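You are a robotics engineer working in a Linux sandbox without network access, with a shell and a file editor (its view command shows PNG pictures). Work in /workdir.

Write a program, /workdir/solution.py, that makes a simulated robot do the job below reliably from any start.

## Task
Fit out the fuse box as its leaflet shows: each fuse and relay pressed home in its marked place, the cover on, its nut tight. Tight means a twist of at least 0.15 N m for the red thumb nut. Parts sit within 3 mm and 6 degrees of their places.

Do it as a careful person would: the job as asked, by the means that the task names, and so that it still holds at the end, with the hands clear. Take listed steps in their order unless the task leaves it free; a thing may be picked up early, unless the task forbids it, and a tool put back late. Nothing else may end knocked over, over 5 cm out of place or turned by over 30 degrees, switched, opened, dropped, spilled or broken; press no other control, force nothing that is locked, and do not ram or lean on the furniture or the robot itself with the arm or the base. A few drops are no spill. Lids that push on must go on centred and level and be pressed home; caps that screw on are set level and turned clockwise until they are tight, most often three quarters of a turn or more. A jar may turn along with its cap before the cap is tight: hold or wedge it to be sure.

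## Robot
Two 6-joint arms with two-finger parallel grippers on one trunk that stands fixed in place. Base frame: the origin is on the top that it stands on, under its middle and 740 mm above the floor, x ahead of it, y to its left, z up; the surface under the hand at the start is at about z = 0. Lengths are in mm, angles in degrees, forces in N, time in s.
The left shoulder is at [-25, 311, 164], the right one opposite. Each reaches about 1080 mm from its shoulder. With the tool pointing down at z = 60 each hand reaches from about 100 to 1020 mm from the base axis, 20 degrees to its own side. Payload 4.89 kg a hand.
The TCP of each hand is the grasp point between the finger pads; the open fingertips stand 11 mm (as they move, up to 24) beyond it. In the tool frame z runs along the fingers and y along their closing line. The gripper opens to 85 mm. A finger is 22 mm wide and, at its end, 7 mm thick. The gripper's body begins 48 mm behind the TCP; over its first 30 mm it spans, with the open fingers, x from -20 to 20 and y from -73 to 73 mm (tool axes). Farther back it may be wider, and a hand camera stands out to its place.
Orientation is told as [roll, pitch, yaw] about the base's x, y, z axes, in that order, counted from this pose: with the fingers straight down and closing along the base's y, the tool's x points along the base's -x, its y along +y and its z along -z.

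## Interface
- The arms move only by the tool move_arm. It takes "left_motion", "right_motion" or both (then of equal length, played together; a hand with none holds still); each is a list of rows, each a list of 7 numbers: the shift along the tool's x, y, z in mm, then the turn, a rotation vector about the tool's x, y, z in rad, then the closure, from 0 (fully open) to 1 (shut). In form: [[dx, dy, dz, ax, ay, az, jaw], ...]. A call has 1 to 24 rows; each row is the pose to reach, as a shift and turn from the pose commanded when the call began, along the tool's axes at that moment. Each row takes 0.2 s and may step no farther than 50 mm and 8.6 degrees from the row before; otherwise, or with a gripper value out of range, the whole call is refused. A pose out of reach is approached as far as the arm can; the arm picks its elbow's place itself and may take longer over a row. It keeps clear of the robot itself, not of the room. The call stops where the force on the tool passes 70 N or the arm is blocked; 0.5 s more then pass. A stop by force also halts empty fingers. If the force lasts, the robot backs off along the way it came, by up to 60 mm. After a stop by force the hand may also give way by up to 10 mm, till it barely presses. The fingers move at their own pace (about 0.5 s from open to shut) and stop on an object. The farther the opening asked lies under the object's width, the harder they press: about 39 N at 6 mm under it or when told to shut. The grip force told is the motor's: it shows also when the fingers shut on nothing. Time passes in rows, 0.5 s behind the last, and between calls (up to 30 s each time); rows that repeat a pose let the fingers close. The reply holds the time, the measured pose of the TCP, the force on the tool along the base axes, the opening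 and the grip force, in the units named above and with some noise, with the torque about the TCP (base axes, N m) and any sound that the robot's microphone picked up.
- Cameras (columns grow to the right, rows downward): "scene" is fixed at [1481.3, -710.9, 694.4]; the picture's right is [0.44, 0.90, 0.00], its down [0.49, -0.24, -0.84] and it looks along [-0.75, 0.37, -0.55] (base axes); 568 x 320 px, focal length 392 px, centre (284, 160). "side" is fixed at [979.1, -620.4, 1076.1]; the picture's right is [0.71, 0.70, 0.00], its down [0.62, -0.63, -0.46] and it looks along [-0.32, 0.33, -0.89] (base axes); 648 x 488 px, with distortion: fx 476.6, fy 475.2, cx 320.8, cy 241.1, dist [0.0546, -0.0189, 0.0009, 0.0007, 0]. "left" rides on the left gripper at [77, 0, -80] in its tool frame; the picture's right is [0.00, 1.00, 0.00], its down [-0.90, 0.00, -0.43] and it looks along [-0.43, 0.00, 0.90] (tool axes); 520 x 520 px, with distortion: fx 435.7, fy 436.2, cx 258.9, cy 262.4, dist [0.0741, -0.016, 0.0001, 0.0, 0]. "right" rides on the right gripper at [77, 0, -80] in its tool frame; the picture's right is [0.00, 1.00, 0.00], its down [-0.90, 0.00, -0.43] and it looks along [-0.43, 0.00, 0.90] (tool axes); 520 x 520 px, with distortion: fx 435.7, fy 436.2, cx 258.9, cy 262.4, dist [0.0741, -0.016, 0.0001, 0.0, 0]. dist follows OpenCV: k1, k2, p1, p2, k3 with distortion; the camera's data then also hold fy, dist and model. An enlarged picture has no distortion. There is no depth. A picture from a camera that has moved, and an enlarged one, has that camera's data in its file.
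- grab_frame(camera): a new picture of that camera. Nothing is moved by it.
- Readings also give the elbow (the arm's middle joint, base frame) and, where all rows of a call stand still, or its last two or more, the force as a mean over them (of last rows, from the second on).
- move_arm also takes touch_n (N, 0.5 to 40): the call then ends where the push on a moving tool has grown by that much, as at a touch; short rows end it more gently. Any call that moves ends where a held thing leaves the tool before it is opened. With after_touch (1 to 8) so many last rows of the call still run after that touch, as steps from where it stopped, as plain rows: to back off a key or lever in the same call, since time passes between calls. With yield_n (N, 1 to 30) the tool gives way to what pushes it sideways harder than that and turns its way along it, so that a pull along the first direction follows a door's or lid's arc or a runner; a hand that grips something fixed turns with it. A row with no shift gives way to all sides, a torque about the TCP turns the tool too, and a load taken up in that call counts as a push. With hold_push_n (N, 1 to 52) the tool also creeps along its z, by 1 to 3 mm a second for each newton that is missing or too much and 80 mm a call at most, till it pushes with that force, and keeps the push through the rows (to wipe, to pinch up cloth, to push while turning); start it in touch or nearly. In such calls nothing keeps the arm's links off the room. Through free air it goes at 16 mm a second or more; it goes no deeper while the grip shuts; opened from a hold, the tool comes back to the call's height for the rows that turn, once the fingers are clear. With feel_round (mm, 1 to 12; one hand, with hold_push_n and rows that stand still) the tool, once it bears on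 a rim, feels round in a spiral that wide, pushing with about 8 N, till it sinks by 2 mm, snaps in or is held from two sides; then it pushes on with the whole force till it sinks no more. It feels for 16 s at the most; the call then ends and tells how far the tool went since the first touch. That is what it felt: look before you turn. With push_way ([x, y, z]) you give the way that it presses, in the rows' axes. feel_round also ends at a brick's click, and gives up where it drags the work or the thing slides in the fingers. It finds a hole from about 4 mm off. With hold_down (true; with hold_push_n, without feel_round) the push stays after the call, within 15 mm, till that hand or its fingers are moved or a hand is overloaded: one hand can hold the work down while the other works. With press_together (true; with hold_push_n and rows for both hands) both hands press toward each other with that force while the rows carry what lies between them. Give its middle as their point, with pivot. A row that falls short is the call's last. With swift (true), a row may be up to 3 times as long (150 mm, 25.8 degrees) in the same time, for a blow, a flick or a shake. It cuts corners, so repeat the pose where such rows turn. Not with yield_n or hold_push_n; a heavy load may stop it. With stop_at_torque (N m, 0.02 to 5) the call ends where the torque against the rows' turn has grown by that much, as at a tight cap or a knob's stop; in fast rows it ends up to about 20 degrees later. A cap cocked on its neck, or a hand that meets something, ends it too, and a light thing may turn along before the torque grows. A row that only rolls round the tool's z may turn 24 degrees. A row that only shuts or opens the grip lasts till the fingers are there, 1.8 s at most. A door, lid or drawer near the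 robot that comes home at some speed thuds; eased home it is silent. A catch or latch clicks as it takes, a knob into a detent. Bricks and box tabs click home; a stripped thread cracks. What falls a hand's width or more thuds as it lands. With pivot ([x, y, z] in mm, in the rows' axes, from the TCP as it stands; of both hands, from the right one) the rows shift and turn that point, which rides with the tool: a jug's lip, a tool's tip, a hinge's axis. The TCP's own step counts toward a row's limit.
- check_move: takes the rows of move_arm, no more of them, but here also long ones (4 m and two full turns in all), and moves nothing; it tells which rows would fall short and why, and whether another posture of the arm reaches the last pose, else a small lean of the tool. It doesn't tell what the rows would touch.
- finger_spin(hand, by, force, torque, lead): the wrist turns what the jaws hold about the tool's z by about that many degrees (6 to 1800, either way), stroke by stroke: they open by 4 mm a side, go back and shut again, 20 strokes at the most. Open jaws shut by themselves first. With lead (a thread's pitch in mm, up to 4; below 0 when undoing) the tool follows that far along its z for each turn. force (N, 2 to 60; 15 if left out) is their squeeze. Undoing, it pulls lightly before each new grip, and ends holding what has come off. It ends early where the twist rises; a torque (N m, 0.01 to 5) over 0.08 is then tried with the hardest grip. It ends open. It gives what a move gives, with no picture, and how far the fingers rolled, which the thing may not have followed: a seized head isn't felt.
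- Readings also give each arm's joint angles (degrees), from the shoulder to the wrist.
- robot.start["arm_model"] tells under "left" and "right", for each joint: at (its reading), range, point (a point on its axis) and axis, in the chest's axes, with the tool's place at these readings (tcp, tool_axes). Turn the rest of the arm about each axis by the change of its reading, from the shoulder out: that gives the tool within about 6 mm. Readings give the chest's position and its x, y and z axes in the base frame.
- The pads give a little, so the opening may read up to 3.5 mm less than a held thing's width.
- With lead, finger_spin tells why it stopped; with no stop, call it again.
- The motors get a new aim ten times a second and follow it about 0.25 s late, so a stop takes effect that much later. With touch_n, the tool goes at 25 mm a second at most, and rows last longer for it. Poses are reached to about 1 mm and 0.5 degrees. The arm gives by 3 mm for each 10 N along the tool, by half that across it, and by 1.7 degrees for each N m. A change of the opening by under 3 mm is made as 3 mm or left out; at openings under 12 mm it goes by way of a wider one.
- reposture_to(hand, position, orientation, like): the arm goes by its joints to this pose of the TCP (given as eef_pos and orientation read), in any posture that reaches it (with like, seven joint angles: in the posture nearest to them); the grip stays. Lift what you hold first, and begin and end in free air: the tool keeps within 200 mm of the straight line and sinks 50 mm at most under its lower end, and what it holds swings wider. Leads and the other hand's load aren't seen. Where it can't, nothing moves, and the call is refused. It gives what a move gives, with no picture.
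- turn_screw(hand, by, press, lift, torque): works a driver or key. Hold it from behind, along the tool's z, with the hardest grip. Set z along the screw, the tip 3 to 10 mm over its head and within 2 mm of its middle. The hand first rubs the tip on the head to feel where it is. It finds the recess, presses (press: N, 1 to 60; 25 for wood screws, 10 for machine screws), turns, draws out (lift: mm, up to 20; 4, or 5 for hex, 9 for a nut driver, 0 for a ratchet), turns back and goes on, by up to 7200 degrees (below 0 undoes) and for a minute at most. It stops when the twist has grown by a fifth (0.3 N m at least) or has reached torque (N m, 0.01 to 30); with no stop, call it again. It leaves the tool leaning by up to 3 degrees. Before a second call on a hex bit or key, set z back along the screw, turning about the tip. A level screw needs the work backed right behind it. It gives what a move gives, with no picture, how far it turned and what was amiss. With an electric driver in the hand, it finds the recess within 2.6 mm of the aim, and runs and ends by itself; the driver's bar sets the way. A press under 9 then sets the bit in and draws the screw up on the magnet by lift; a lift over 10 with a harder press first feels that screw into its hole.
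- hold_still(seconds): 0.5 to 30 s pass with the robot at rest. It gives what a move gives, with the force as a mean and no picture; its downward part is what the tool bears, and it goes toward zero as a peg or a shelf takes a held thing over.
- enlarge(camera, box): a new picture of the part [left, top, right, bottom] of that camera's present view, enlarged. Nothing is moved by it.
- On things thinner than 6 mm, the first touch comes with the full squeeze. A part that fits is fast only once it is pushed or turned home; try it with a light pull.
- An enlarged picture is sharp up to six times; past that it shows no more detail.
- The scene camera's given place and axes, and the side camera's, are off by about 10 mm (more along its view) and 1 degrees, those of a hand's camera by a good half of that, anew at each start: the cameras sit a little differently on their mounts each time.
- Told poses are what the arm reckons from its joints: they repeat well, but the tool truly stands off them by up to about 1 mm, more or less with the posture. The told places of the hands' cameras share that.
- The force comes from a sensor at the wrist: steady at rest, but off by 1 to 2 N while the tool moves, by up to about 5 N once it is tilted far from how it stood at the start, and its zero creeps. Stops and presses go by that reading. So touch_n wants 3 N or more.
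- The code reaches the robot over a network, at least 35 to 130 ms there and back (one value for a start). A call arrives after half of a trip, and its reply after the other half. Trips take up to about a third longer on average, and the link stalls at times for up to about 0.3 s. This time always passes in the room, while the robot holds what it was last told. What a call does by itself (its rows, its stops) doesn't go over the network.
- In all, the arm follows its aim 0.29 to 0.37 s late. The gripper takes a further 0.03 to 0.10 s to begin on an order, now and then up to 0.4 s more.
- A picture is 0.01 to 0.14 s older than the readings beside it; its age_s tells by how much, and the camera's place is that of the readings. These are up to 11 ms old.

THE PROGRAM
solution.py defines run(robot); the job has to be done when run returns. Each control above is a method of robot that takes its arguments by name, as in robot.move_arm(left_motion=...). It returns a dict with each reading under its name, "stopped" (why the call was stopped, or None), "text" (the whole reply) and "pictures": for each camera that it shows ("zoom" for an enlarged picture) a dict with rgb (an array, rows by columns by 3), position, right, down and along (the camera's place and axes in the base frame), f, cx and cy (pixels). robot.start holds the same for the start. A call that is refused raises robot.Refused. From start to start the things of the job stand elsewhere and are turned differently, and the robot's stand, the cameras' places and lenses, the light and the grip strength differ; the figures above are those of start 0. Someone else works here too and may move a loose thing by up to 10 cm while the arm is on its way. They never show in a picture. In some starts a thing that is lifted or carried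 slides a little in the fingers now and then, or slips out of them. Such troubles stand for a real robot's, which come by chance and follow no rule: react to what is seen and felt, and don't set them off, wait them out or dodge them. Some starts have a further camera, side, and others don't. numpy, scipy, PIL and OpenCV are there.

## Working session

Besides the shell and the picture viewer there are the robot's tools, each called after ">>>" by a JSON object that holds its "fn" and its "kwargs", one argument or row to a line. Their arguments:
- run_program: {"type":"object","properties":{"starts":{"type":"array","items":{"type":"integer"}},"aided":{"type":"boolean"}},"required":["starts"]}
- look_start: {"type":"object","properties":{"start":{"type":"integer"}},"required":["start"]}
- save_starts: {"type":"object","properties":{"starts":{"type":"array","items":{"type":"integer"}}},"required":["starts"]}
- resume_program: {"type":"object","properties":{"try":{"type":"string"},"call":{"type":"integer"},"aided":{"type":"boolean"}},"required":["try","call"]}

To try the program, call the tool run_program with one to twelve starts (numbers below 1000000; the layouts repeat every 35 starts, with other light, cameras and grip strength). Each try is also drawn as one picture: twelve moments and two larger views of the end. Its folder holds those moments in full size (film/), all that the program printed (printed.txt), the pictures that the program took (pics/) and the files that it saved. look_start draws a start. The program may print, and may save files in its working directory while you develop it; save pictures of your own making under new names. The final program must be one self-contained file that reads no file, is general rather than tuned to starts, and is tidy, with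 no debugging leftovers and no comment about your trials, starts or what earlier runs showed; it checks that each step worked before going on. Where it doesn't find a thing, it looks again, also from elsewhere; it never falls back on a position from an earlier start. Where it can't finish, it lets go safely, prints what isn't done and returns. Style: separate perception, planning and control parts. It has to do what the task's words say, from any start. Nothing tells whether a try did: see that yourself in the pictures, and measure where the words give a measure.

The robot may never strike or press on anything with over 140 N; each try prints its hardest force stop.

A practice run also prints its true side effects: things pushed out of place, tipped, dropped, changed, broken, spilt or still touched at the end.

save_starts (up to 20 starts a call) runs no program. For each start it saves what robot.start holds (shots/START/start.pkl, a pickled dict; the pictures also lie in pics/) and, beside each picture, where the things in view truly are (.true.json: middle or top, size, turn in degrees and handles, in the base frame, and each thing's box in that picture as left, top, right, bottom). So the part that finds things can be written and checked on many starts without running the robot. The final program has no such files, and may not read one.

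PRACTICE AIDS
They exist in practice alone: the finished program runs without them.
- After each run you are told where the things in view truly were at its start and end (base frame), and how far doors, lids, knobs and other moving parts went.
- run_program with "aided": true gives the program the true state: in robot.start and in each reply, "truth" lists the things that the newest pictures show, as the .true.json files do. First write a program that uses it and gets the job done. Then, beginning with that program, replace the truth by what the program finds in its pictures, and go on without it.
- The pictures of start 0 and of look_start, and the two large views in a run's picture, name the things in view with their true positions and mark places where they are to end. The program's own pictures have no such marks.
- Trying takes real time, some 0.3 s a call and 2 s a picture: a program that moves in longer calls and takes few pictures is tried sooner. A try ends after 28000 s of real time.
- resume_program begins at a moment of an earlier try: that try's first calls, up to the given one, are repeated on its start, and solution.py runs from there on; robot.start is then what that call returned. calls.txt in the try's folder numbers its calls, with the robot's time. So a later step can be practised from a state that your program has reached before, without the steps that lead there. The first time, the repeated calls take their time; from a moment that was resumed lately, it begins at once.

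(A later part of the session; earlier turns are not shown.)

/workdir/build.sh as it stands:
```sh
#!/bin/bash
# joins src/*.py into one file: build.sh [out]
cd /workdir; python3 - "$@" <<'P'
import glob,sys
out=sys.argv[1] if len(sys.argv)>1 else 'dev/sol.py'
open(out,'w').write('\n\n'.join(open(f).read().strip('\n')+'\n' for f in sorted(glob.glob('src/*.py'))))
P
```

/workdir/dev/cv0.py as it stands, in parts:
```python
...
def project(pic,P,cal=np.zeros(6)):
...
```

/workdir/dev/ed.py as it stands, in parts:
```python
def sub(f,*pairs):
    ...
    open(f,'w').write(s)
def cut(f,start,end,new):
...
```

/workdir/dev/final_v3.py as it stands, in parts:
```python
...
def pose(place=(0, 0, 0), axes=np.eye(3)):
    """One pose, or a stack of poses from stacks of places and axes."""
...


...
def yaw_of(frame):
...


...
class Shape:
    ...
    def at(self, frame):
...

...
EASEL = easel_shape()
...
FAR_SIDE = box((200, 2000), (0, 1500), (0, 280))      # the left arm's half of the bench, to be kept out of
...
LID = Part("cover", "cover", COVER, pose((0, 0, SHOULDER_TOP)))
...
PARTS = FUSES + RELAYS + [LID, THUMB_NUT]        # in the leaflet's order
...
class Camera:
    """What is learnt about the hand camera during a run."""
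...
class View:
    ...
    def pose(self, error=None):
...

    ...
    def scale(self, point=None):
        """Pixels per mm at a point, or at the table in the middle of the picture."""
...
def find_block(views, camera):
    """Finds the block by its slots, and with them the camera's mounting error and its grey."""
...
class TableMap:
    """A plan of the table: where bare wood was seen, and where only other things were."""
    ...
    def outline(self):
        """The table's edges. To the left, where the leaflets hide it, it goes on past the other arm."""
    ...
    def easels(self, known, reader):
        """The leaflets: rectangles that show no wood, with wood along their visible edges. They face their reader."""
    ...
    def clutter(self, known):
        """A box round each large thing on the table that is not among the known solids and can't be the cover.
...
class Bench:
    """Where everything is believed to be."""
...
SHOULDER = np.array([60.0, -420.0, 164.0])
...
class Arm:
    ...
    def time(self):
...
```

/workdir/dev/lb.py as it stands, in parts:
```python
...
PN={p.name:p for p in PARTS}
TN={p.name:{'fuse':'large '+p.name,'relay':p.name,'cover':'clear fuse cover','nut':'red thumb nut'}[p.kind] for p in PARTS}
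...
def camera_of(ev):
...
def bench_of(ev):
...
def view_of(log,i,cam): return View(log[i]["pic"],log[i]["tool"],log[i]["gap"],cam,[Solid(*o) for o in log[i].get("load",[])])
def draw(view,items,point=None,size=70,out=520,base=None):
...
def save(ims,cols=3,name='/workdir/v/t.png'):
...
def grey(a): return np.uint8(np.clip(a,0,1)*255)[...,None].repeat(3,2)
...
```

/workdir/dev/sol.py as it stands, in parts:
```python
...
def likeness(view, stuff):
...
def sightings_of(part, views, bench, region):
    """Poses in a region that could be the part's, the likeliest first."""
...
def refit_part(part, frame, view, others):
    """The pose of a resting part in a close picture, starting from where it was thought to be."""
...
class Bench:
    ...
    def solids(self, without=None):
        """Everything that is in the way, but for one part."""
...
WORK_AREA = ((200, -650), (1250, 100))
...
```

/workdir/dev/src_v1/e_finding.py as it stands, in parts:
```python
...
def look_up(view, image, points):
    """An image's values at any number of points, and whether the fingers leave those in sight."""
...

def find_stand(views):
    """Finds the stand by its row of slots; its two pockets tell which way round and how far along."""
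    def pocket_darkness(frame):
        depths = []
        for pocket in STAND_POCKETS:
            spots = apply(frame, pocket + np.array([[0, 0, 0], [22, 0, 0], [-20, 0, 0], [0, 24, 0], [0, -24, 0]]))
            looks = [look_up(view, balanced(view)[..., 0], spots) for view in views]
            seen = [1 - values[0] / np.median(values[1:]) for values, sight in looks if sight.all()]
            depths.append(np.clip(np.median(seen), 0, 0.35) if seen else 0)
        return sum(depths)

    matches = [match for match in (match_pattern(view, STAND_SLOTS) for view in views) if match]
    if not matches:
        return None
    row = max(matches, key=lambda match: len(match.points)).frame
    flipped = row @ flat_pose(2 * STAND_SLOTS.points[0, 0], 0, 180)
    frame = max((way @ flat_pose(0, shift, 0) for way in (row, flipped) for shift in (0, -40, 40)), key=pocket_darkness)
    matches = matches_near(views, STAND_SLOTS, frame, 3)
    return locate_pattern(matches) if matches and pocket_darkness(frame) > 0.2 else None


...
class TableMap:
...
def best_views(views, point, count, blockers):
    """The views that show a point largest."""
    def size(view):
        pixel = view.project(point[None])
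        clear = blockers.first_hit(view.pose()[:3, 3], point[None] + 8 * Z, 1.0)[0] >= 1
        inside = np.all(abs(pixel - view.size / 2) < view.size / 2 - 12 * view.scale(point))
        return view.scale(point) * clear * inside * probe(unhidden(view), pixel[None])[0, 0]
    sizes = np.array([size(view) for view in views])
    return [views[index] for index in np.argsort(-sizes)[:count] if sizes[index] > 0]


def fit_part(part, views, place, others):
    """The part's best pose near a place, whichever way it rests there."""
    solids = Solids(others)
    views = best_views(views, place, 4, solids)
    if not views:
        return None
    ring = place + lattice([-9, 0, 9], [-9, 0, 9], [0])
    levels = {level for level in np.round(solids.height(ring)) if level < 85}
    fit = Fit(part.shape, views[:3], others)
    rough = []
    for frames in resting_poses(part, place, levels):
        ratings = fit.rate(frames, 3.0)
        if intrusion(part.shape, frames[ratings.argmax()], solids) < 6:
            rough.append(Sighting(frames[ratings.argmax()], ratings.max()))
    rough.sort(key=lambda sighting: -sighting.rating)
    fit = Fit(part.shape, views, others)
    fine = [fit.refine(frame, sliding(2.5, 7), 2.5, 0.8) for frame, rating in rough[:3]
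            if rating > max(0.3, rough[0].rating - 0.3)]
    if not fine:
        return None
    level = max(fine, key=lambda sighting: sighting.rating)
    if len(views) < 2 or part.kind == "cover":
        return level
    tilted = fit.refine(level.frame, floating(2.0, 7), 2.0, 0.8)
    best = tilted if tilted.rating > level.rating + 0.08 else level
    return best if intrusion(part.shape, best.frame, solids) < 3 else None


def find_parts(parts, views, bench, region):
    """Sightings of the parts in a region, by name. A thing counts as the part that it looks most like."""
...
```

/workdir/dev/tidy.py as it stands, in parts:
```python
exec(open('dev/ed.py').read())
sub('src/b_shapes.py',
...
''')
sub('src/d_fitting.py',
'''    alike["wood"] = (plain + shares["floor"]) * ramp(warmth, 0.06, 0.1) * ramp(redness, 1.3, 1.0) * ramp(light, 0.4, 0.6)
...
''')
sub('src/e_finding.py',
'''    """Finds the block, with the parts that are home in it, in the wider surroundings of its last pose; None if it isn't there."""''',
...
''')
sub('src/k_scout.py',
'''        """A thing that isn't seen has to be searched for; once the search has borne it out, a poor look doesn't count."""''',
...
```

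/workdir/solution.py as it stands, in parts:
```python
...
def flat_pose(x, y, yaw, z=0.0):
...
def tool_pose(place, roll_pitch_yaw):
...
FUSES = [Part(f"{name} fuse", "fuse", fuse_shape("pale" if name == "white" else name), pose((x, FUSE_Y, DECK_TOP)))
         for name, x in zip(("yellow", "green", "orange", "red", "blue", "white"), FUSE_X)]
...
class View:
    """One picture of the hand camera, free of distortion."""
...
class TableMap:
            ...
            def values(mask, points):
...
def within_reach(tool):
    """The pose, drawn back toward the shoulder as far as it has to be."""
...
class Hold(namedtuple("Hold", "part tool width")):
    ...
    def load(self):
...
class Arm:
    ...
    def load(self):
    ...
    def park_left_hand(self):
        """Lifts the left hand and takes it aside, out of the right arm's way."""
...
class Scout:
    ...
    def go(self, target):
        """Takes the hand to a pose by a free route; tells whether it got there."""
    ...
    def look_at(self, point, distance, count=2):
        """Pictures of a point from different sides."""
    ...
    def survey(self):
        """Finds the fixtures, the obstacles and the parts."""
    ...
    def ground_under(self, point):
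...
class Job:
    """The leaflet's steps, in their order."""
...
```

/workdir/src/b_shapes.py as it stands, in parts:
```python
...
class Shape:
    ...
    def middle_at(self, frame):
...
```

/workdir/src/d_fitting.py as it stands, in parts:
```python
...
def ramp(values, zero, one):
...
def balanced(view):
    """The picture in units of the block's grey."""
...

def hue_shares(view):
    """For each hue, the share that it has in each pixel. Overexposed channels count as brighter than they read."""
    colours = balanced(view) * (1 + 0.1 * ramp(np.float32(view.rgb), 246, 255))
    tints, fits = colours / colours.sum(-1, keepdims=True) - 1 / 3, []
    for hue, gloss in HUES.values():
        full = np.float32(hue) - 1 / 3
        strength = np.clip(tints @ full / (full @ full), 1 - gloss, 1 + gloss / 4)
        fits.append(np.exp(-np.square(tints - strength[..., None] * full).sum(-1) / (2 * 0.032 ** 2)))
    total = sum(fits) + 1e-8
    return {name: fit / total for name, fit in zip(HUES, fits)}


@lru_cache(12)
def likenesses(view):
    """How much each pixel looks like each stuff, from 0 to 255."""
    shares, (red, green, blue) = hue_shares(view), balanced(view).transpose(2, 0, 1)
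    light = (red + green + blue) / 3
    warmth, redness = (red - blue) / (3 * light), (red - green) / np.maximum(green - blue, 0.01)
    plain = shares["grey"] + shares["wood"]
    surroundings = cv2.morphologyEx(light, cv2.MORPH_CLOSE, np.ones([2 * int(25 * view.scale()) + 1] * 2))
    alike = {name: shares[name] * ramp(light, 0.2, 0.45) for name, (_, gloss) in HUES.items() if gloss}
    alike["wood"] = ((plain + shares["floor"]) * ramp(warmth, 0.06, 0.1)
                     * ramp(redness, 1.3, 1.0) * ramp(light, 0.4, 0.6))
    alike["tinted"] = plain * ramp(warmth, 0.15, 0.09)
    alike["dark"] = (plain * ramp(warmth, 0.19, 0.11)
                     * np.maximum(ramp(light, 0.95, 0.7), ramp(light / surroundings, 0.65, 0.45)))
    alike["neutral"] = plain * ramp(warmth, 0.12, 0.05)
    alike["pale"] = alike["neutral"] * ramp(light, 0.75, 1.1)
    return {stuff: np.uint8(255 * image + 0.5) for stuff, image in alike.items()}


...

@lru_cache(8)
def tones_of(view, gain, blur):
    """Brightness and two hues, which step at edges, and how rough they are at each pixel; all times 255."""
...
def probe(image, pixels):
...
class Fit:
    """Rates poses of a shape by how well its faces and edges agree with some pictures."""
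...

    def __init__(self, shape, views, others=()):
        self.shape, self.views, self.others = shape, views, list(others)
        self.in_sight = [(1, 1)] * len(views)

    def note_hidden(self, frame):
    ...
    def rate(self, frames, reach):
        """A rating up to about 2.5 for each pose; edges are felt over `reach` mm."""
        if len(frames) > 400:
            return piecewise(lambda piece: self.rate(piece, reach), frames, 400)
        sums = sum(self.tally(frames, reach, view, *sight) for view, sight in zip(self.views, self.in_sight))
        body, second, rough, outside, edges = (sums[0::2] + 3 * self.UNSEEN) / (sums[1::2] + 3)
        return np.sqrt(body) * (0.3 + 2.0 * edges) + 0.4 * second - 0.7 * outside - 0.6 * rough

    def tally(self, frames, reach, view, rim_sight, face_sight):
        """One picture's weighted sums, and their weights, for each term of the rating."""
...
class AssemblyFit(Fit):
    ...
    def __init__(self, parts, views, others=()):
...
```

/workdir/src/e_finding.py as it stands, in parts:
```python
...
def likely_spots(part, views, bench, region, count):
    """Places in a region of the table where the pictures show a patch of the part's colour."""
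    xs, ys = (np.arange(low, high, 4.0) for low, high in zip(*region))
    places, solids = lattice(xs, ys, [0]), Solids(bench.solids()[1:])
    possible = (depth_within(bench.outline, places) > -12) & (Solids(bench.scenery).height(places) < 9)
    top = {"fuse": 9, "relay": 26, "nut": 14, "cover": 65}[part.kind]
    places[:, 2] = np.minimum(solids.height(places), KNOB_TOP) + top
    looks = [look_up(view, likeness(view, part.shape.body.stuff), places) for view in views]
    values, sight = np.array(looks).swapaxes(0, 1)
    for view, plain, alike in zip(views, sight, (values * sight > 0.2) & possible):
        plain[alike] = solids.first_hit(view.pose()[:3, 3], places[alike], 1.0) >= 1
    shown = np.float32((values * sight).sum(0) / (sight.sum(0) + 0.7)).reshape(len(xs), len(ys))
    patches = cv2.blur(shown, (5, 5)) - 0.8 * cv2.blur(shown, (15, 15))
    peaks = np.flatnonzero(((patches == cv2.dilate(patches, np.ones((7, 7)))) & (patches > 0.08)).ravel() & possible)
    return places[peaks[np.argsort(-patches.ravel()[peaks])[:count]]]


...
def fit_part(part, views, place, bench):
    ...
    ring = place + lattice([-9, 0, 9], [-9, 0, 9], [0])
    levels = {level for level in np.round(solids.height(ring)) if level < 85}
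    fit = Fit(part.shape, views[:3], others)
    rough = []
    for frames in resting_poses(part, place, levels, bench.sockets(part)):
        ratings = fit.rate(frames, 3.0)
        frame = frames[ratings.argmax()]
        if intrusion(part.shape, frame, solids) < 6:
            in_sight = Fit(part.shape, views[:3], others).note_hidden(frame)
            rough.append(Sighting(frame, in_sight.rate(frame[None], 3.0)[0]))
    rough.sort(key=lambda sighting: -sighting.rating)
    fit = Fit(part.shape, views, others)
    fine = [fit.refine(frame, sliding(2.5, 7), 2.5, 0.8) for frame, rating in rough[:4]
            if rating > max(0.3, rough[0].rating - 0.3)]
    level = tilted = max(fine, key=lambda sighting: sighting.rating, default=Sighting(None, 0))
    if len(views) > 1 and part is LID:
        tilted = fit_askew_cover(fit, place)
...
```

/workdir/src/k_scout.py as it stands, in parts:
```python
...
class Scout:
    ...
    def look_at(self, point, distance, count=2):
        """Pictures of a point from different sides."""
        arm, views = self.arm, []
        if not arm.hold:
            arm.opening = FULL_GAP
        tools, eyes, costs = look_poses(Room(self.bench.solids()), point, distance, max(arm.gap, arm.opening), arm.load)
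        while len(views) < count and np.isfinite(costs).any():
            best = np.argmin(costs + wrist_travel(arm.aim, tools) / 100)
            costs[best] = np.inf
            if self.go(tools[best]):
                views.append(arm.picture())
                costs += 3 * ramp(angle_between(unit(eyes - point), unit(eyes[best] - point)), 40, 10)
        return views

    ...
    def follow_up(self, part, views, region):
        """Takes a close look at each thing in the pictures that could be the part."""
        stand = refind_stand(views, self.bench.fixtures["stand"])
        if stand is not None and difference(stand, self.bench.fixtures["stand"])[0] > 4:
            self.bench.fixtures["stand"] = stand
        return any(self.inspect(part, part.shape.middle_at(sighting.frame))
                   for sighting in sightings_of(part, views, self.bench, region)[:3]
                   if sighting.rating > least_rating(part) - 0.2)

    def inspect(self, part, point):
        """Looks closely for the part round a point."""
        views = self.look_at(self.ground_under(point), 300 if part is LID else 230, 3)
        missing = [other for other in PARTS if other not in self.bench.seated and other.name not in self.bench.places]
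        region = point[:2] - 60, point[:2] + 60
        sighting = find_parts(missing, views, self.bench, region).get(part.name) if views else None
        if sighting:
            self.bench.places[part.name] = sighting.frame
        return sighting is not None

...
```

```bash
cd /workdir && cat dev/final_v3.py > solution.py && cat >> solution.py <<'E'


def run(robot):
    import pickle
    job = Job(robot); arm, scout, bench = job.arm, job.scout, job.bench
    log = []
    def picture():
        pic = robot.grab_frame(camera="right")["pictures"]["right"]
        log.append(dict(pic=pic, tool=arm.tool, gap=arm.gap, load=[]))
        return View(pic, arm.tool, arm.gap, arm.camera, arm.load)
    arm.picture = picture
    scout.search = lambda *a: False
    arm.park_left_hand(); scout.survey()
    truth = {x["name"]: x for x in (robot.start["truth"] if isinstance(robot.start["truth"], list) else robot.start["truth"].values())}
    print("found", list(bench.places))
    for name in ("large yellow fuse", "large white fuse"):
        p = np.array(truth[name]["middle"], float)
        scout.look_at(scout.ground_under(p), 230, 3)
        part = FUSES[0] if "yellow" in name else FUSES[5]
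        if part.name not in bench.places:
            fr = flat_pose(p[0], p[1], truth[name].get("turn", 0))
            print(truth[name])
        arm.opening = 45
        if scout.go(within_reach(tool_pose((p[0], p[1], 75), (0, 0, 0)))):
            picture()
    c = arm.camera
    state = dict(fixtures=bench.fixtures, scenery=[tuple(o) for o in bench.scenery], outline=bench.outline, places=bench.places, seated=[], error=c.error, white=c.white)
    pickle.dump(dict(log=log, events=[dict(truth=truth, state=state)]), open("log.pkl", "wb"))
E
python3 -c "import solution"; python3 -c "
import json; d=json.load(open('shots/7004/pics/000_scene.true.json')); d=d if isinstance(d,list) else list(d.values()); print([x for x in d if 'yellow' in str(x)][:1])" | cut -c1-600; grep -n "truth" dev/wrap.py | head -8
```

```text
[[{'name': 'fuse block', 'centre': [860.0, -235.0, 47.0], 'size': [250.0, 150.0, 93.0], 'yaw': 0.0, 'tilt': 0, 'foot_top_z': [0.0, 93.0], 'box': [284, 164, 378, 245]}, {'name': 'clear fuse cover', 'centre': [1087.0, -286.0, 34.0], 'size': [184.0, 96.0, 67.0], 'yaw': 88.0, 'tilt': 0, 'foot_top_z': [0.0, 67.0], 'box': [312, 234, 409, 309]}, {'name': 'large yellow fuse', 'centre': [891.0, -376.0, 4.0], 'size': [10.0, 29.0, 34.0], 'yaw': -67.0, 'tilt': 88, 'foot_top_z': [-1.0, 10.0], 'box': [278, 218, 294, 233]}, {'name': 'large green fuse', 'centre': [794.0, -463.0, 4.0], 'size': [10.0, 29.0, 34.
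3:# ---------------- dev wrapper: logs calls, pictures and truth
20:        for t in rep.get('truth') or []:
38:                a=JOB[0].arm; LOG.append(0); pickle.dump(dict(n=s.n,pic=list(rep['pictures'].values())[0],tool=a.tool,gap=a.gap,load=[tuple(o) for o in a.load],truth=rep.get('truth')),PICS); PICS.flush(); say('    #%d picture %d'%(s.n,len(LOG)-1))
56:def ev(kind,**k): EV.append(dict(kind=kind,pic=len(LOG)-1,state=state(),truth=dict(TR),**k))
```

```bash
cd /workdir && python3 - <<'E'
s=open('solution.py').read()
s=s.replace('truth[name]["middle"]','truth[name]["centre"]').replace('''        if part.name not in bench.places:
            fr = flat_pose(p[0], p[1], truth[name].get("turn", 0))
            print(truth[name])
''','')
open('solution.py','w').write(s); open('dev/probe_bright.py','w').write(s)
E
python3 -c "import solution"
```

```text
(no output)
```

>>> {"fn": "run_program", "kwargs": {
  "starts": [7004,137],
  "aided": true
}}

```text
start 7004: the program ran to its end; ended at 82 s after 37 calls; force stops 0; side effects: none; picture: runs/036_start7004/film.png
truly, at the start (base frame, mm): fuse block middle [860.0, -235.0, 47.0], turned 0.0 degrees; clear fuse cover middle [1087.0, -286.0, 34.0], turned 88.0 degrees; large yellow fuse middle [891.0, -376.0, 4.0], turned -67.0 degrees; large green fuse middle [794.0, -463.0, 4.0], turned 80.0 degrees; large orange fuse middle [563.0, -465.0, 4.0], turned 72.0 degrees; large red fuse middle [734.0, -414.0, 4.0], turned -179.0 degrees; large blue fuse middle [772.0, -336.0, 4.0], turned 63.0 degrees; large white fuse middle [969.0, -434.0, 4.0], turned -122.0 degrees; black relay middle [543.0, -355.0, 14.0], turned 125.0 degrees; grey relay middle [841.0, -444.0, 14.0], turned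 90.0 degrees; red thumb nut middle [916.0, -428.0, 8.0], turned 90.0 degrees; model boat leaflet middle [519.0, 30.0, 133.0], turned -90.0 degrees; cabin roof middle [372.0, 30.0, 21.0], turned -90.0 degrees; roof rest middle [372.0, 30.0, 6.0], turned -90.0 degrees; model water can middle [325.0, -403.0, 25.0], turned -90.0 degrees; model hull middle [255.0, 30.0, 26.0], turned -90.0 degrees
truly, at the end (base frame, mm): fuse block middle [860.0, -235.0, 47.0], turned 0.0 degrees; clear fuse cover middle [1087.0, -286.0, 34.0], turned 88.0 degrees; large yellow fuse middle [891.0, -376.0, 4.0], turned -67.0 degrees; large green fuse middle [794.0, -463.0, 4.0], turned 80.0 degrees; large orange fuse middle [563.0, -465.0, 4.0], turned 72.0 degrees; large red fuse middle [734.0, -414.0, 4.0], turned -179.0 degrees; large blue fuse middle [772.0, -336.0, 4.0], turned 63.0 degrees; large white fuse middle [969.0, -434.0, 4.0], turned -122.0 degrees; black relay middle [543.0, -355.0, 14.0], turned 125.0 degrees; grey relay middle [841.0, -444.0, 14.0], turned 90.0 degrees; red thumb nut middle [916.0, -428.0, 8.0], turned 90.0 degrees; fuse stand middle [648.0, -315.0, 9.0], turned 0.0 degrees; fuse box leaflet middle [869.0, -38.0, 133.0], turned 1.0 degrees; model boat leaflet middle [519.0, 30.0, 133.0], turned -90.0 degrees
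found ['blue fuse', 'red fuse', 'green fuse', 'thumb nut', 'orange fuse', 'black relay', 'cover', 'white fuse', 'yellow fuse']

start 137: the program ran to its end; ended at 76 s after 36 calls; force stops 0; side effects: none; picture: runs/036_start137/film.png
truly, at the start (base frame, mm): fuse block middle [860.0, -285.0, 47.0], turned 0.0 degrees; clear fuse cover middle [1079.0, -326.0, 34.0], turned 92.0 degrees; large yellow fuse middle [928.0, -415.0, 4.0], turned -105.0 degrees; large green fuse middle [841.0, -436.0, 4.0], turned 90.0 degrees; large orange fuse middle [519.0, -314.0, 4.0], turned 13.0 degrees; large red fuse middle [746.0, -488.0, 4.0], turned -15.0 degrees; large blue fuse middle [515.0, -497.0, 4.0], turned -84.0 degrees; large white fuse middle [529.0, -400.0, 4.0], turned 38.0 degrees; black relay middle [744.0, -408.0, 14.0], turned 76.0 degrees; grey relay middle [682.0, -514.0, 14.0], turned -132.0 degrees; red thumb nut middle [861.0, -491.0, 8.0], turned -32.0 degrees; model boat leaflet middle [519.0, -20.0, 133.0], turned -90.0 degrees; cabin roof middle [372.0, -20.0, 21.0], turned -90.0 degrees; roof rest middle [372.0, -20.0, 6.0], turned -90.0 degrees; model water can middle [325.0, -453.0, 25.0], turned -90.0 degrees; model hull middle [255.0, -20.0, 26.0], turned -90.0 degrees
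truly, at the end (base frame, mm): fuse block middle [860.0, -285.0, 47.0], turned 0.0 degrees; clear fuse cover middle [1079.0, -326.0, 34.0], turned 92.0 degrees; large yellow fuse middle [928.0, -415.0, 4.0], turned -105.0 degrees; large green fuse middle [841.0, -436.0, 4.0], turned 90.0 degrees; large orange fuse middle [519.0, -314.0, 4.0], turned 13.0 degrees; large red fuse middle [746.0, -488.0, 4.0], turned -15.0 degrees; large blue fuse middle [515.0, -497.0, 4.0], turned -84.0 degrees; large white fuse middle [529.0, -400.0, 4.0], turned 38.0 degrees; black relay middle [744.0, -408.0, 14.0], turned 76.0 degrees; grey relay middle [682.0, -514.0, 14.0], turned -132.0 degrees; red thumb nut middle [861.0, -491.0, 8.0], turned -32.0 degrees; fuse stand middle [648.0, -365.0, 9.0], turned 0.0 degrees; mushroom vent middle [325.0, -401.0, 20.0], turned -90.0 degrees; model chimney middle [325.0, -349.0, 30.0], turned -90.0 degrees; model water can middle [325.0, -453.0, 25.0], turned -90.0 degrees; mushroom vent middle [325.0, -297.0, 20.0], turned -90.0 degrees
found ['red fuse', 'blue fuse', 'thumb nut', 'green fuse', 'white fuse', 'cover', 'black relay', 'orange fuse', 'yellow fuse', 'grey relay']
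```

```bash
cd /workdir && cp dev/final_v3.py solution.py; ls runs | tail -3; cat runs/035*/printed.txt
```

```text
034_start716
036_start137
036_start7004cat: 'runs/035*/printed.txt': No such file or directory
```

```bash
cd /workdir && cat > dev/w1.py <<'E'
exec(open('/workdir/dev/lb.py').read())
def true_frame(t):
    best=None
    return t
for run in sys.argv[1:]:
    log,E=load(run); ev=E[0]; cam=camera_of(ev); B=bench_of(ev); T=ev['truth']
    V=[view_of(log,i,cam) for i in range(len(log))]; print(run,'white',cam.white,len(V))
    ims=[]
    for name in ('yellow fuse',):
        p=PN[name]; c=np.array(T[TN[name]]['centre'],float); fr=B.places.get(name)
        print(name,c,None if fr is None else p.shape.middle_at(fr))
        row=[];row2=[]
        for i,v in enumerate(V):
            px=v.project(c[None])[0]
            if np.all((px>10)&(px<510)) and len(row)<9:
                mid=p.shape.middle_at(fr)+4*Z; q=np.int32(v.project(mid[None])[0]); w=np.int32(v.project((c+[0,-32,-4])[None])[0]).clip(0,519)
                r=refit_part(p,fr,v,B.solids(p)[1:])
                print(i,'fuse',np.median(v.rgb[q[1]-3:q[1]+4,q[0]-3:q[0]+4].reshape(-1,3),0),'table',np.median(v.rgb[w[1]-3:w[1]+4,w[0]-3:w[0]+4].reshape(-1,3),0),'rating %.2f'%r.rating, p.shape.middle_at(r.frame))
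                row.append(draw(v,[],c,100,170)); row2.append(draw(v,[],c,100,170,base=grey(likeness(v,'yellow'))))
        while len(row)<9: row.append(0*row[0]); row2.append(0*row[0])
        ims+=row+row2
    save(ims,9,'/workdir/v/%s.png'%run)
    for name in ('yellow fuse','grey relay','white fuse'):
        p=PN[name]; B2=bench_of(ev); B2.places={}
        print(name,[(round(s.rating,2),p.shape.middle_at(s.frame)) for s in sightings_of(p,V[:9],B2,WORK_AREA)[:3]])
E
python3 dev/w1.py 036_start7004 036_start137; python3 - <<'E'
from PIL import Image
a=Image.open('/workdir/v/036_start7004.png');b=Image.open('/workdir/v/036_start137.png')
im=Image.new('RGB',(a.width,a.height*2));im.paste(a,(0,0));im.paste(b,(0,a.height));im.save('/workdir/v/t.png')
E
awk '{print $1,$2,$4}' runs/034_start7004/calls.txt | sed -n 18,130p | awk '{printf "%s:%s:%s ", $1,$2,substr($3,1,1)}'
```

```text
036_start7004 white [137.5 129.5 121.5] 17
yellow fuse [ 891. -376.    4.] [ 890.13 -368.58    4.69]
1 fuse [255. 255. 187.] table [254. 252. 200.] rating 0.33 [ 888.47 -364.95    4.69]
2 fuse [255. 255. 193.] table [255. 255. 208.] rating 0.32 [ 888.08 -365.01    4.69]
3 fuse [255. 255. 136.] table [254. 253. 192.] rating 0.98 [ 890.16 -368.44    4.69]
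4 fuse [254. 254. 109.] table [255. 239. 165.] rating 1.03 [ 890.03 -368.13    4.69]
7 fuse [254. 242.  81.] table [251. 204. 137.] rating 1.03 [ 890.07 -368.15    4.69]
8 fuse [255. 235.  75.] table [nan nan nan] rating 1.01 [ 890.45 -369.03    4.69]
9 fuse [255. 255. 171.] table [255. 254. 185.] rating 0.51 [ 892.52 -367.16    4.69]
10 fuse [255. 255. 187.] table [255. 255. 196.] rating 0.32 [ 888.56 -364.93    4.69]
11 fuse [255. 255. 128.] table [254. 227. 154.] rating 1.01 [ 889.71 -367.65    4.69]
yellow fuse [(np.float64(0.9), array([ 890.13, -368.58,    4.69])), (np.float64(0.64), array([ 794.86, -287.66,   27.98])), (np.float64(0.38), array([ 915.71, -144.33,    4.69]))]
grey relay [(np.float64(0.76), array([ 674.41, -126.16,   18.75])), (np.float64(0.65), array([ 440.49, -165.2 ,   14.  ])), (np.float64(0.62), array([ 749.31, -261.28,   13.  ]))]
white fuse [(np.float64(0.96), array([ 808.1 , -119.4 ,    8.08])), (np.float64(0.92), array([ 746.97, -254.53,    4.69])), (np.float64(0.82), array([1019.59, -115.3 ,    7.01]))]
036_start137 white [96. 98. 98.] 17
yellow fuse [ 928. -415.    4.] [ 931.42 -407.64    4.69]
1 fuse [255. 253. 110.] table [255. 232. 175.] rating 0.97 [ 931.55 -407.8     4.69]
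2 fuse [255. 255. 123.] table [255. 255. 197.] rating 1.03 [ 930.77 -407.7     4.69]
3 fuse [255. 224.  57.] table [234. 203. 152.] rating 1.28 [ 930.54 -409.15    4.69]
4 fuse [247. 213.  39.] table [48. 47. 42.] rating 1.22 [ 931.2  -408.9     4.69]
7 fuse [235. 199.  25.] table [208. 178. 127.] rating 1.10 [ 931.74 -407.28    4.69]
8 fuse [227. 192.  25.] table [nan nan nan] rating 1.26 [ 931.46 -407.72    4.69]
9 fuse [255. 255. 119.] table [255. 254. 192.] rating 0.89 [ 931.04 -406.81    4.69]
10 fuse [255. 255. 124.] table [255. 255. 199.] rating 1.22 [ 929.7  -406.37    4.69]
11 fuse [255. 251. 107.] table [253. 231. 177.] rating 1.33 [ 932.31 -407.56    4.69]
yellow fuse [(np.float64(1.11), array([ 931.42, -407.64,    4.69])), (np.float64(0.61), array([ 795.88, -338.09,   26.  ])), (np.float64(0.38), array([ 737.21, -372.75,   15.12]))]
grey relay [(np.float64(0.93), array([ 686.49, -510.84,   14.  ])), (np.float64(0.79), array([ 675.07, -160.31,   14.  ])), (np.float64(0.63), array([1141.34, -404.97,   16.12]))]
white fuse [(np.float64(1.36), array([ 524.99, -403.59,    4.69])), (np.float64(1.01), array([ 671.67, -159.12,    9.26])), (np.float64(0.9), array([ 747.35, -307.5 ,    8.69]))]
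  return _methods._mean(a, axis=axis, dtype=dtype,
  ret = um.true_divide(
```

View /workdir/v/t.png

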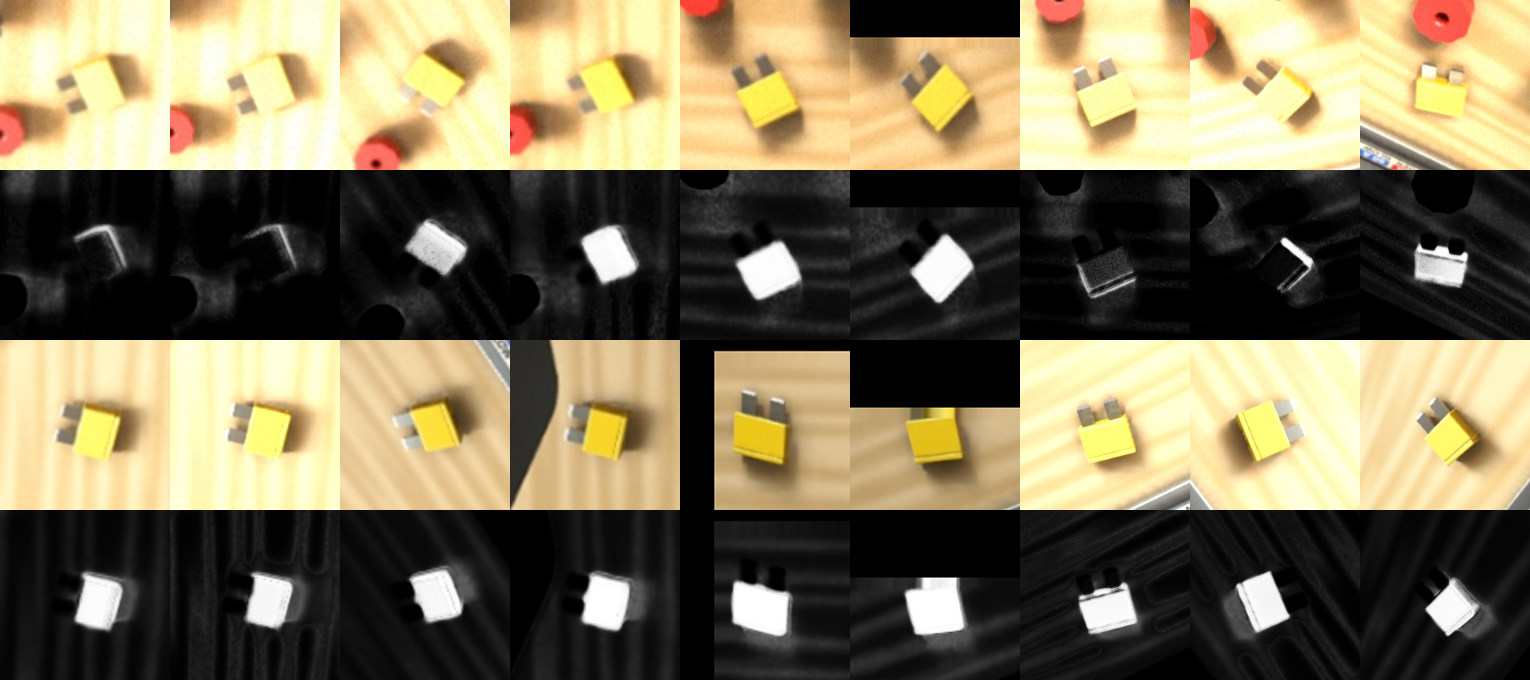

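```bash
cd /workdir && cat dev/ed.py && python3 - <<'E'
exec(open('dev/ed.py').read())
def rep(f,a,b):
    s=open(f).read(); assert s.count(a)==1,(f,a,s.count(a)); open(f,'w').write(s.replace(a,b))
rep('src/d_fitting.py','''@lru_cache(8)
def tones_of''','''@lru_cache(12)
def clarity(view):
    """1 where the picture is well exposed round about, and near 0 where it is so burnt out that colours are lost."""
    burnt = np.float32(view.rgb[..., :2].min(-1) > 248)
    return 1 - 0.9 * ramp(cv2.blur(burnt, [int(70 * view.scale())] * 2), 0.2, 0.7)


@lru_cache(8)
def tones_of''')
rep('src/d_fitting.py','''    def __init__(self, shape, views, others=()):
        self.shape, self.views, self.others = shape, views, list(others)
        self.in_sight = [(1, 1)] * len(views)
''','''    def __init__(self, shape, views, others=(), trusts=None):
        self.shape, self.views, self.others = shape, views, list(others)
        self.trusts = np.ones(len(views)) if trusts is None else trusts       # how much each picture counts
        self.in_sight = [(1, 1)] * len(views)
''')
rep('src/d_fitting.py','''        sums = sum(self.tally(frames, reach, view, *sight) for view, sight in zip(self.views, self.in_sight))
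''','''        sums = sum(trust * self.tally(frames, reach, view, *sight)
                   for view, trust, sight in zip(self.views, self.trusts, self.in_sight))
''')
rep('src/e_finding.py','''def find_stand(views):''','''def clarity_at(view, point):
    return probe(clarity(view), view.project(point[None, None]))[0, 0]


def find_stand(views):''')
rep('src/e_finding.py','''    shown = np.float32((values * sight).sum(0) / (sight.sum(0) + 0.7)).reshape(len(xs), len(ys))
''','''    trusts = sight * [look_up(view, clarity(view), places)[0] for view in views]
    trusts /= np.maximum(trusts.max(0), 0.05)
    shown = np.float32((values * trusts).sum(0) / (trusts.sum(0) + 0.7)).reshape(len(xs), len(ys))
''')
rep('src/e_finding.py','''    """The views that show a point largest."""''','''    """The views that show a point largest and best exposed."""''')
rep('src/e_finding.py','''    sizes = np.array([size(view) for view in views])
''','''    sizes = np.array([size(view) * clarity_at(view, point) for view in views])
''')
rep('src/e_finding.py','''    fit = Fit(part.shape, views[:3], others)
    rough = []''','''    trusts = np.array([clarity_at(view, place) for view in views])
    trusts /= trusts.max()
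    fit = Fit(part.shape, views[:3], others, trusts)
    rough = []''')
rep('src/e_finding.py','''Fit(part.shape, views[:3], others).note_hidden''','''Fit(part.shape, views[:3], others, trusts).note_hidden''')
rep('src/e_finding.py','''    fit = Fit(part.shape, views, others)
    fine =''','''    fit = Fit(part.shape, views, others, trusts)
    fine =''')
rep('src/k_scout.py','''        """Pictures of a point from different sides."""
        arm, views = self.arm, []
''','''        """Pictures of a point from different sides; one that is burnt out there is made up for by another."""
        arm, views, clear = self.arm, [], 0
''')
rep('src/k_scout.py','''        while len(views) < count and np.isfinite(costs).any():''','''        while clear < count and len(views) < 2 * count and np.isfinite(costs).any():''')
rep('src/k_scout.py','''                views.append(arm.picture())
                costs +=''','''                views.append(arm.picture())
                clear += clarity_at(views[-1], point) > 0.5
                costs +=''')
E
cat > dev/w2.py <<'E'
import sys
src=sys.argv[1]
exec(open('/workdir/dev/lb.py').read())
if src!='new': exec(compile(open('/workdir/dev/final_v3.py').read(),'v3','exec')); PN={p.name:p for p in PARTS}
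for run in sys.argv[2:]:
    log,E=load(run); ev=E[0]; cam=camera_of(ev); B=bench_of(ev); T=ev['truth']; B.places={}
    V=[view_of(log,i,cam) for i in range(len(log))]; t=time.time()
    F=find_parts(PARTS,V[:9],B,WORK_AREA)
    print(src,run,'%.0fs'%(time.time()-t),[(n[:4],round(float(s.rating),2),int(norm(PN[n].shape.middle_at(s.frame)[:2]-T[TN[n]]['centre'][:2]))) for n,s in F.items()])
    for n,vs in (('yellow fuse',V[9:12]),('white fuse',V[13:16])):
        c=np.array(T[TN[n]]['centre'][:2]); F=find_parts([PN[n]],vs,B,(c-60,c+60))
        print('   close',[(n[:4],round(float(s.rating),2),PN[n].shape.middle_at(s.frame)) for n,s in F.items()],[round(float(clarity_at(v,np.r_[c,0])),2) for v in vs])
if src=='new':
    log,E=load('036_start7004'); cam=camera_of(E[0]); save([draw(view_of(log,i,cam),[],None,0,260) for i in range(len(log))],6)
E
(python3 dev/w2.py new 036_start7004 036_start137 & python3 dev/w2.py old 036_start7004 036_start137; wait)
```

```text
def sub(f,*pairs):
    f='/workdir/'+f; s=open(f).read()
    for a,b in zip(pairs[::2],pairs[1::2]):
        assert s.count(a)==1,(f,a,s.count(a)); s=s.replace(a,b)
    open(f,'w').write(s)
def cut(f,start,end,new):
    f='/workdir/'+f; s=open(f).read(); a=s.index(start); b=s.index(end,a) if end else len(s)
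    open(f,'w').write(s[:a]+new+s[b:])
new 036_start7004 47s [('blue', 1.58, 3), ('red ', 1.49, 6), ('gree', 1.36, 4), ('thum', 1.33, 2), ('oran', 1.19, 3), ('blac', 1.13, 3), ('cove', 1.07, 3), ('yell', 1.06, 7), ('whit', 0.92, 285)]
   close [('yell', 0.88, array([ 889.87, -367.98,    4.69]))] [0.34, 0.19, 0.85]
   close [('whit', 1.07, array([ 971.18, -427.23,    4.69]))] [0.1, 0.1, 0.1]
new 036_start137 45s [('red ', 1.48, 5), ('blue', 1.46, 6), ('thum', 1.45, 0), ('gree', 1.44, 5), ('whit', 1.36, 5), ('cove', 1.3, 2), ('blac', 1.27, 3), ('oran', 1.17, 5), ('yell', 1.16, 7), ('grey', 0.93, 5)]
   close [('yell', 1.06, array([ 931.01, -407.24,    4.69]))] [0.5, 0.34, 1.0]
   close [('whit', 1.49, array([ 525.79, -404.08,    4.69]))] [1.0, 1.0, 1.0]
old 036_start7004 50s [('blue', 1.58, 3), ('red ', 1.49, 6), ('gree', 1.36, 4), ('thum', 1.29, 2), ('oran', 1.19, 3), ('blac', 1.13, 3), ('cove', 1.07, 3), ('whit', 0.96, 353), ('yell', 0.9, 7)]
   close [] [0.34, 0.19, 0.85]
   close [('whit', 1.07, array([ 971.18, -427.23,    4.69]))] [0.1, 0.1, 0.1]
old 036_start137 46s [('red ', 1.47, 5), ('blue', 1.46, 6), ('thum', 1.46, 0), ('gree', 1.44, 5), ('whit', 1.36, 5), ('cove', 1.3, 2), ('blac', 1.27, 3), ('oran', 1.17, 5), ('yell', 1.11, 8), ('grey', 0.93, 5)]
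   close [('yell', 1.04, array([ 930.7 , -407.09,    4.69]))] [0.5, 0.34, 1.0]
   close [('whit', 1.49, array([ 525.79, -404.08,    4.69]))] [1.0, 1.0, 1.0]
```

View /workdir/v/t.png

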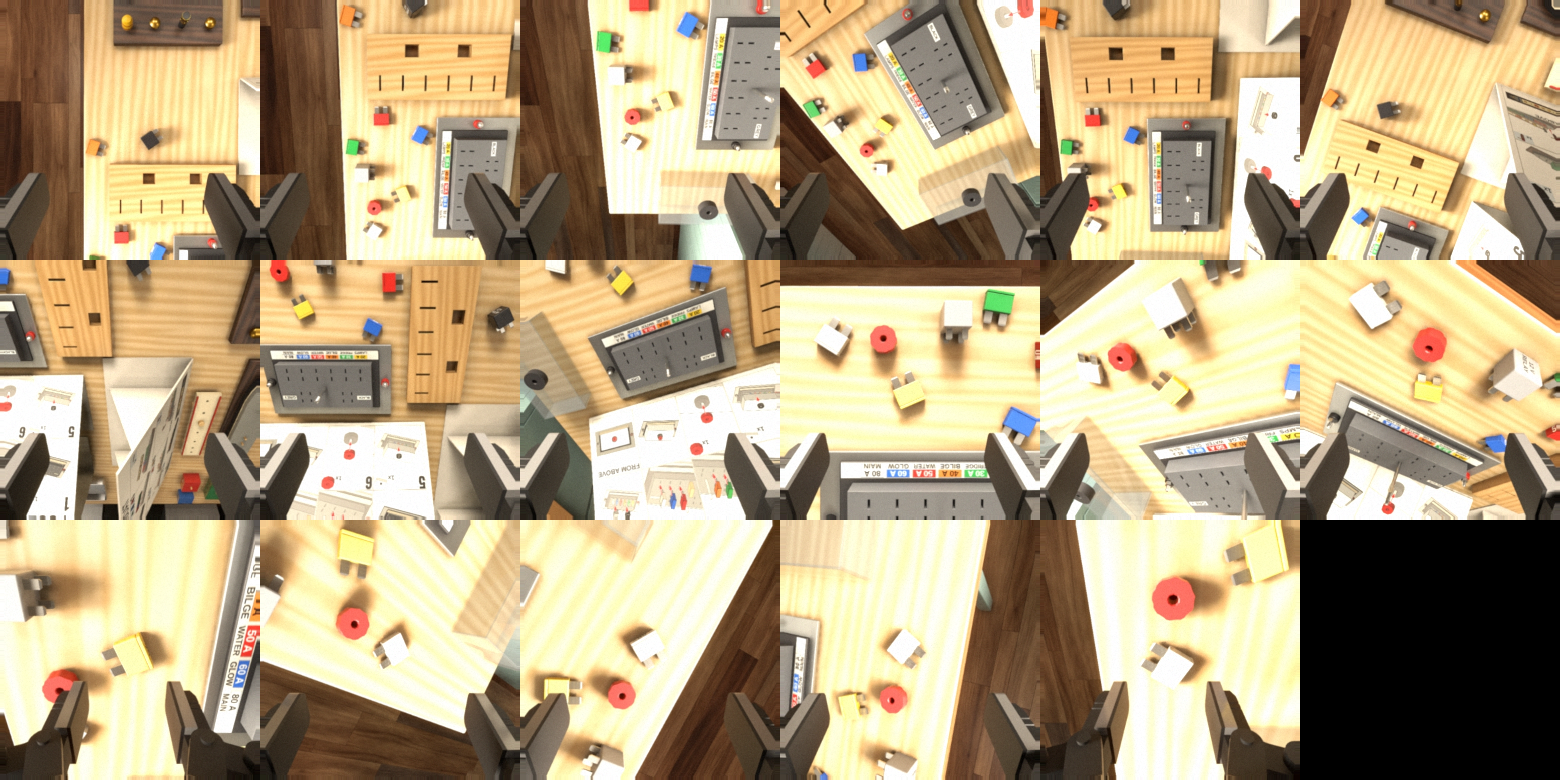

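```bash
cd /workdir && python3 - <<'E'
exec(open('dev/ed.py').read())
cut('src/d_fitting.py','def hue_shares(view):','    tints, fits =','''def hue_shares(colours):
    """For each hue, the share that it has in each pixel."""
''')
cut('src/d_fitting.py','    shares, (red, green, blue) = hue_shares(view)','    plain = shares','''    clipped = ramp(np.float32(view.rgb), 246, 255)
    colours = balanced(view) * (1 + 0.1 * clipped)        # overexposed channels are brighter than they read
    shares, (red, green, blue) = hue_shares(colours), balanced(view).transpose(2, 0, 1)
    light, redness = (red + green + blue) / 3, (red - green) / np.maximum(green - blue, 0.01)
    hidden = 1.7 * (colours[..., 1] - colours[..., 2])    # where red is clipped, green shows how far wood's exceeds blue
    warmth = np.where(clipped[..., 0] > 0.5, np.maximum(red - blue, hidden), red - blue) / (3 * light)
''')
sub('src/k_scout.py','''    def inspect(self, part, point):
        """Looks closely for the part round a point."""
        views = self.look_at(self.ground_under(point), 300 if part is LID else 230, 3)
''','''    def inspect(self, part, point, distant=()):
        """Looks closely for the part round a point. Distant pictures help out if the close ones are burnt out."""
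        views = self.look_at(self.ground_under(point), 300 if part is LID else 230, 3)
        if views and sum(clarity_at(view, point) > 0.5 for view in views) < 2:
            views += distant
''','''self.inspect(part, part.shape.middle_at(sighting.frame))''','''self.inspect(part, part.shape.middle_at(sighting.frame), views)''')
E
cat > dev/w3.py <<'E'
import sys,glob
exec(open('/workdir/dev/lb.py').read())
if sys.argv[1]=='old': exec(compile(open('/workdir/dev/final_v3.py').read(),'v3','exec')); PN={p.name:p for p in PARTS}
def get(name):
    cam=Camera(); d='/workdir/runs/'+name
    if name.startswith('008'):
        L=pickle.load(open(d+'/log.pkl','rb')); V=[View(l['pic'],pose(l['p'],l['R']),l['gap'],cam) for l in L['log'][:8]]
        T={x['name']:x for x in (L['truth'] if isinstance(L['truth'],list) else L['truth'].values())}
    else:
        log,E=load(name); V=[view_of(log,i,cam) for i in range(9)]; T=E[0]['truth']
    return V,cam,T
if sys.argv[1]=='list':
    for n in [os.path.basename(d) for d in sorted(glob.glob('/workdir/runs/008*')) if os.path.exists(d+'/log.pkl')]+['021_start2','021_start4','022_start7','028_start32','028_start61','036_start137','036_start7004']:
        V,cam,T=get(n); print(n,'R %.2f G %.2f'%tuple(np.mean([(v.rgb[...,:2]>250).mean((0,1)) for v in V[:4]],0)))
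else:
  for n in sys.argv[2:]:
    S,cam,T=get(n); t=time.time()
    b=find_block(S,cam); s=find_stand(S); B=Bench(); B.fixtures=dict(block=b,stand=s); M=TableMap(S,WORK_AREA); B.outline=M.outline()
    EZ=M.easels(B.solids()[1:],SHOULDER); B.scenery=[o for e in EZ for o in EASEL.at(e)]+[FAR_SIDE]
    F=find_parts(PARTS,S,B,WORK_AREA); B.places={k:x.frame for k,x in F.items()}; C=M.clutter(B.solids()[1:])
    print(sys.argv[1],n,'%.0fs'%(time.time()-t),'outline',np.int32(B.outline[:,0]).tolist(),'easels',[(*np.int32(e[:2,3]).tolist(),round(yaw_of(e))) for e in EZ],'clutter',[np.int32([*c.frame[:2,3],*c.half]).tolist() for c in C],'\n    ',
      ' '.join('%s:%.2f/%d'%(p.name[:4],F[p.name].rating,norm(p.shape.middle_at(F[p.name].frame)[:2]-T[TN[p.name]]['centre'][:2])) if p.name in F and TN[p.name] in T else p.name[:4]+':-' for p in PARTS),flush=True)
E
(python3 dev/w3.py list & python3 dev/w3.py new 036_start7004; wait)
```

```text
008_start35 R 0.01 G 0.01
008_start36 R 0.01 G 0.00
008_start37 R 0.00 G 0.00
008_start38 R 0.00 G 0.00
008_start39 R 0.00 G 0.00
008_start40 R 0.00 G 0.00
008_start41 R 0.27 G 0.07
008_start42 R 0.02 G 0.00
008_start43 R 0.00 G 0.00
008_start44 R 0.05 G 0.02
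008_start46 R 0.03 G 0.01
021_start2 R 0.00 G 0.00
021_start4 R 0.00 G 0.00
022_start7 R 0.11 G 0.03
028_start32 R 0.00 G 0.00
028_start61 R 0.14 G 0.03
036_start137 R 0.27 G 0.12
036_start7004 R 0.36 G 0.17
new 036_start7004 44s outline [[279, 697], [279, -482], [1163, -482], [1163, 697]] easels [(520, 37, -90), (872, -30, 1)] clutter [[326, -316, 106, 34, 30]] 
     yell:1.07/7 gree:1.36/4 oran:1.19/3 red :1.49/6 blue:1.58/3 whit:1.10/8 blac:1.13/3 grey:0.92/4 cove:1.21/3 thum:1.32/2
```

```bash
cd /workdir && S="008_start41 022_start7 028_start61 036_start137"; (python3 dev/w3.py new $S > /tmp/n.txt 2>&1 & python3 dev/w3.py old $S > /tmp/o.txt 2>&1; wait); cat /tmp/o.txt /tmp/n.txt; sed -i 's/F=find_parts(PARTS,V\[:9\],B,WORK_AREA)/F={}/' dev/w2.py; python3 dev/w2.py new 036_start7004 036_start137
```

```text
old 008_start41 45s outline [[284, -486], [1163, -486], [1163, 697], [284, 697]] easels [(894, -27, -1), (519, 34, -90)] clutter [[328, -322, 104, 32, 30]] 
     yell:1.29/6 gree:1.54/6 oran:1.37/6 red :1.23/5 blue:1.43/4 whit:1.56/6 blac:1.27/6 grey:1.20/3 cove:1.29/1 thum:1.51/1
old 022_start7 53s outline [[268, -538], [1108, -538], [1108, 698], [268, 698]] easels [(823, -77, 1), (467, -18, -90)] clutter [[294, -366, 112, 14, 30]] 
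     yell:1.45/4 gree:1.64/7 oran:1.42/8 red :1.57/7 blue:1.46/4 whit:1.40/7 blac:1.08/7 grey:1.28/7 cove:1.33/2 thum:1.45/3
old 028_start61 50s outline [[268, -534], [1112, -534], [1112, 698], [268, 698]] easels [(471, -14, -90), (824, -77, 0)] clutter [[294, -368, 106, 14, 30]] 
     yell:1.37/5 gree:1.46/6 oran:1.37/5 red :1.47/6 blue:1.67/5 whit:1.51/5 blac:1.26/4 grey:1.29/5 cove:1.43/0 thum:1.42/2
old 036_start137 47s outline [[271, 697], [271, -533], [1163, -533], [1163, 697]] easels [(872, -73, -1), (520, -12, -89)] clutter [[322, -368, 106, 38, 30], [294, -112, 106, 10, 30]] 
     yell:1.11/8 gree:1.44/5 oran:1.17/5 red :1.47/5 blue:1.46/6 whit:1.36/5 blac:1.27/3 grey:0.93/5 cove:1.30/2 thum:1.46/0
new 008_start41 46s outline [[284, -486], [1163, -486], [1163, 697], [284, 697]] easels [(894, -27, 0), (519, 34, -90)] clutter [[328, -322, 104, 32, 30]] 
     yell:1.29/6 gree:1.54/6 oran:1.37/6 red :1.25/5 blue:1.48/4 whit:1.50/6 blac:1.26/6 grey:1.20/3 cove:1.32/1 thum:1.50/1
new 022_start7 51s outline [[268, -538], [1108, -538], [1108, 698], [268, 698]] easels [(823, -77, 1), (467, -18, -90)] clutter [[294, -366, 112, 14, 30]] 
     yell:1.45/4 gree:1.64/7 oran:1.42/8 red :1.57/7 blue:1.46/4 whit:1.40/7 blac:1.08/7 grey:1.28/7 cove:1.34/2 thum:1.45/3
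new 028_start61 52s outline [[268, -534], [1112, -534], [1112, 698], [268, 698]] easels [(471, -14, -90), (823, -76, 0)] clutter [[294, -368, 106, 14, 30]] 
     yell:1.37/5 gree:1.46/6 oran:1.37/5 red :1.47/6 blue:1.67/5 whit:1.49/5 blac:1.24/4 grey:1.29/5 cove:1.43/0 thum:1.42/2
new 036_start137 47s outline [[271, 697], [271, -533], [1163, -533], [1163, 697]] easels [(871, -73, -1), (520, -12, -89)] clutter [[322, -368, 106, 38, 30], [294, -112, 106, 10, 30]] 
     yell:1.16/7 gree:1.44/5 oran:1.17/5 red :1.49/5 blue:1.47/6 whit:1.36/5 blac:1.27/3 grey:0.97/5 cove:1.36/2 thum:1.45/0
new 036_start7004 0s []
   close [('yell', 0.84, array([ 889.84, -368.11,    4.69]))] [0.34, 0.19, 0.85]
   close [('whit', 1.2, array([ 971.2 , -427.38,    4.69]))] [0.1, 0.1, 0.1]
new 036_start137 0s []
   close [('yell', 1.08, array([ 930.95, -407.27,    4.69]))] [0.5, 0.34, 1.0]
   close [('whit', 1.49, array([ 525.78, -404.08,    4.69]))] [1.0, 1.0, 1.0]
```

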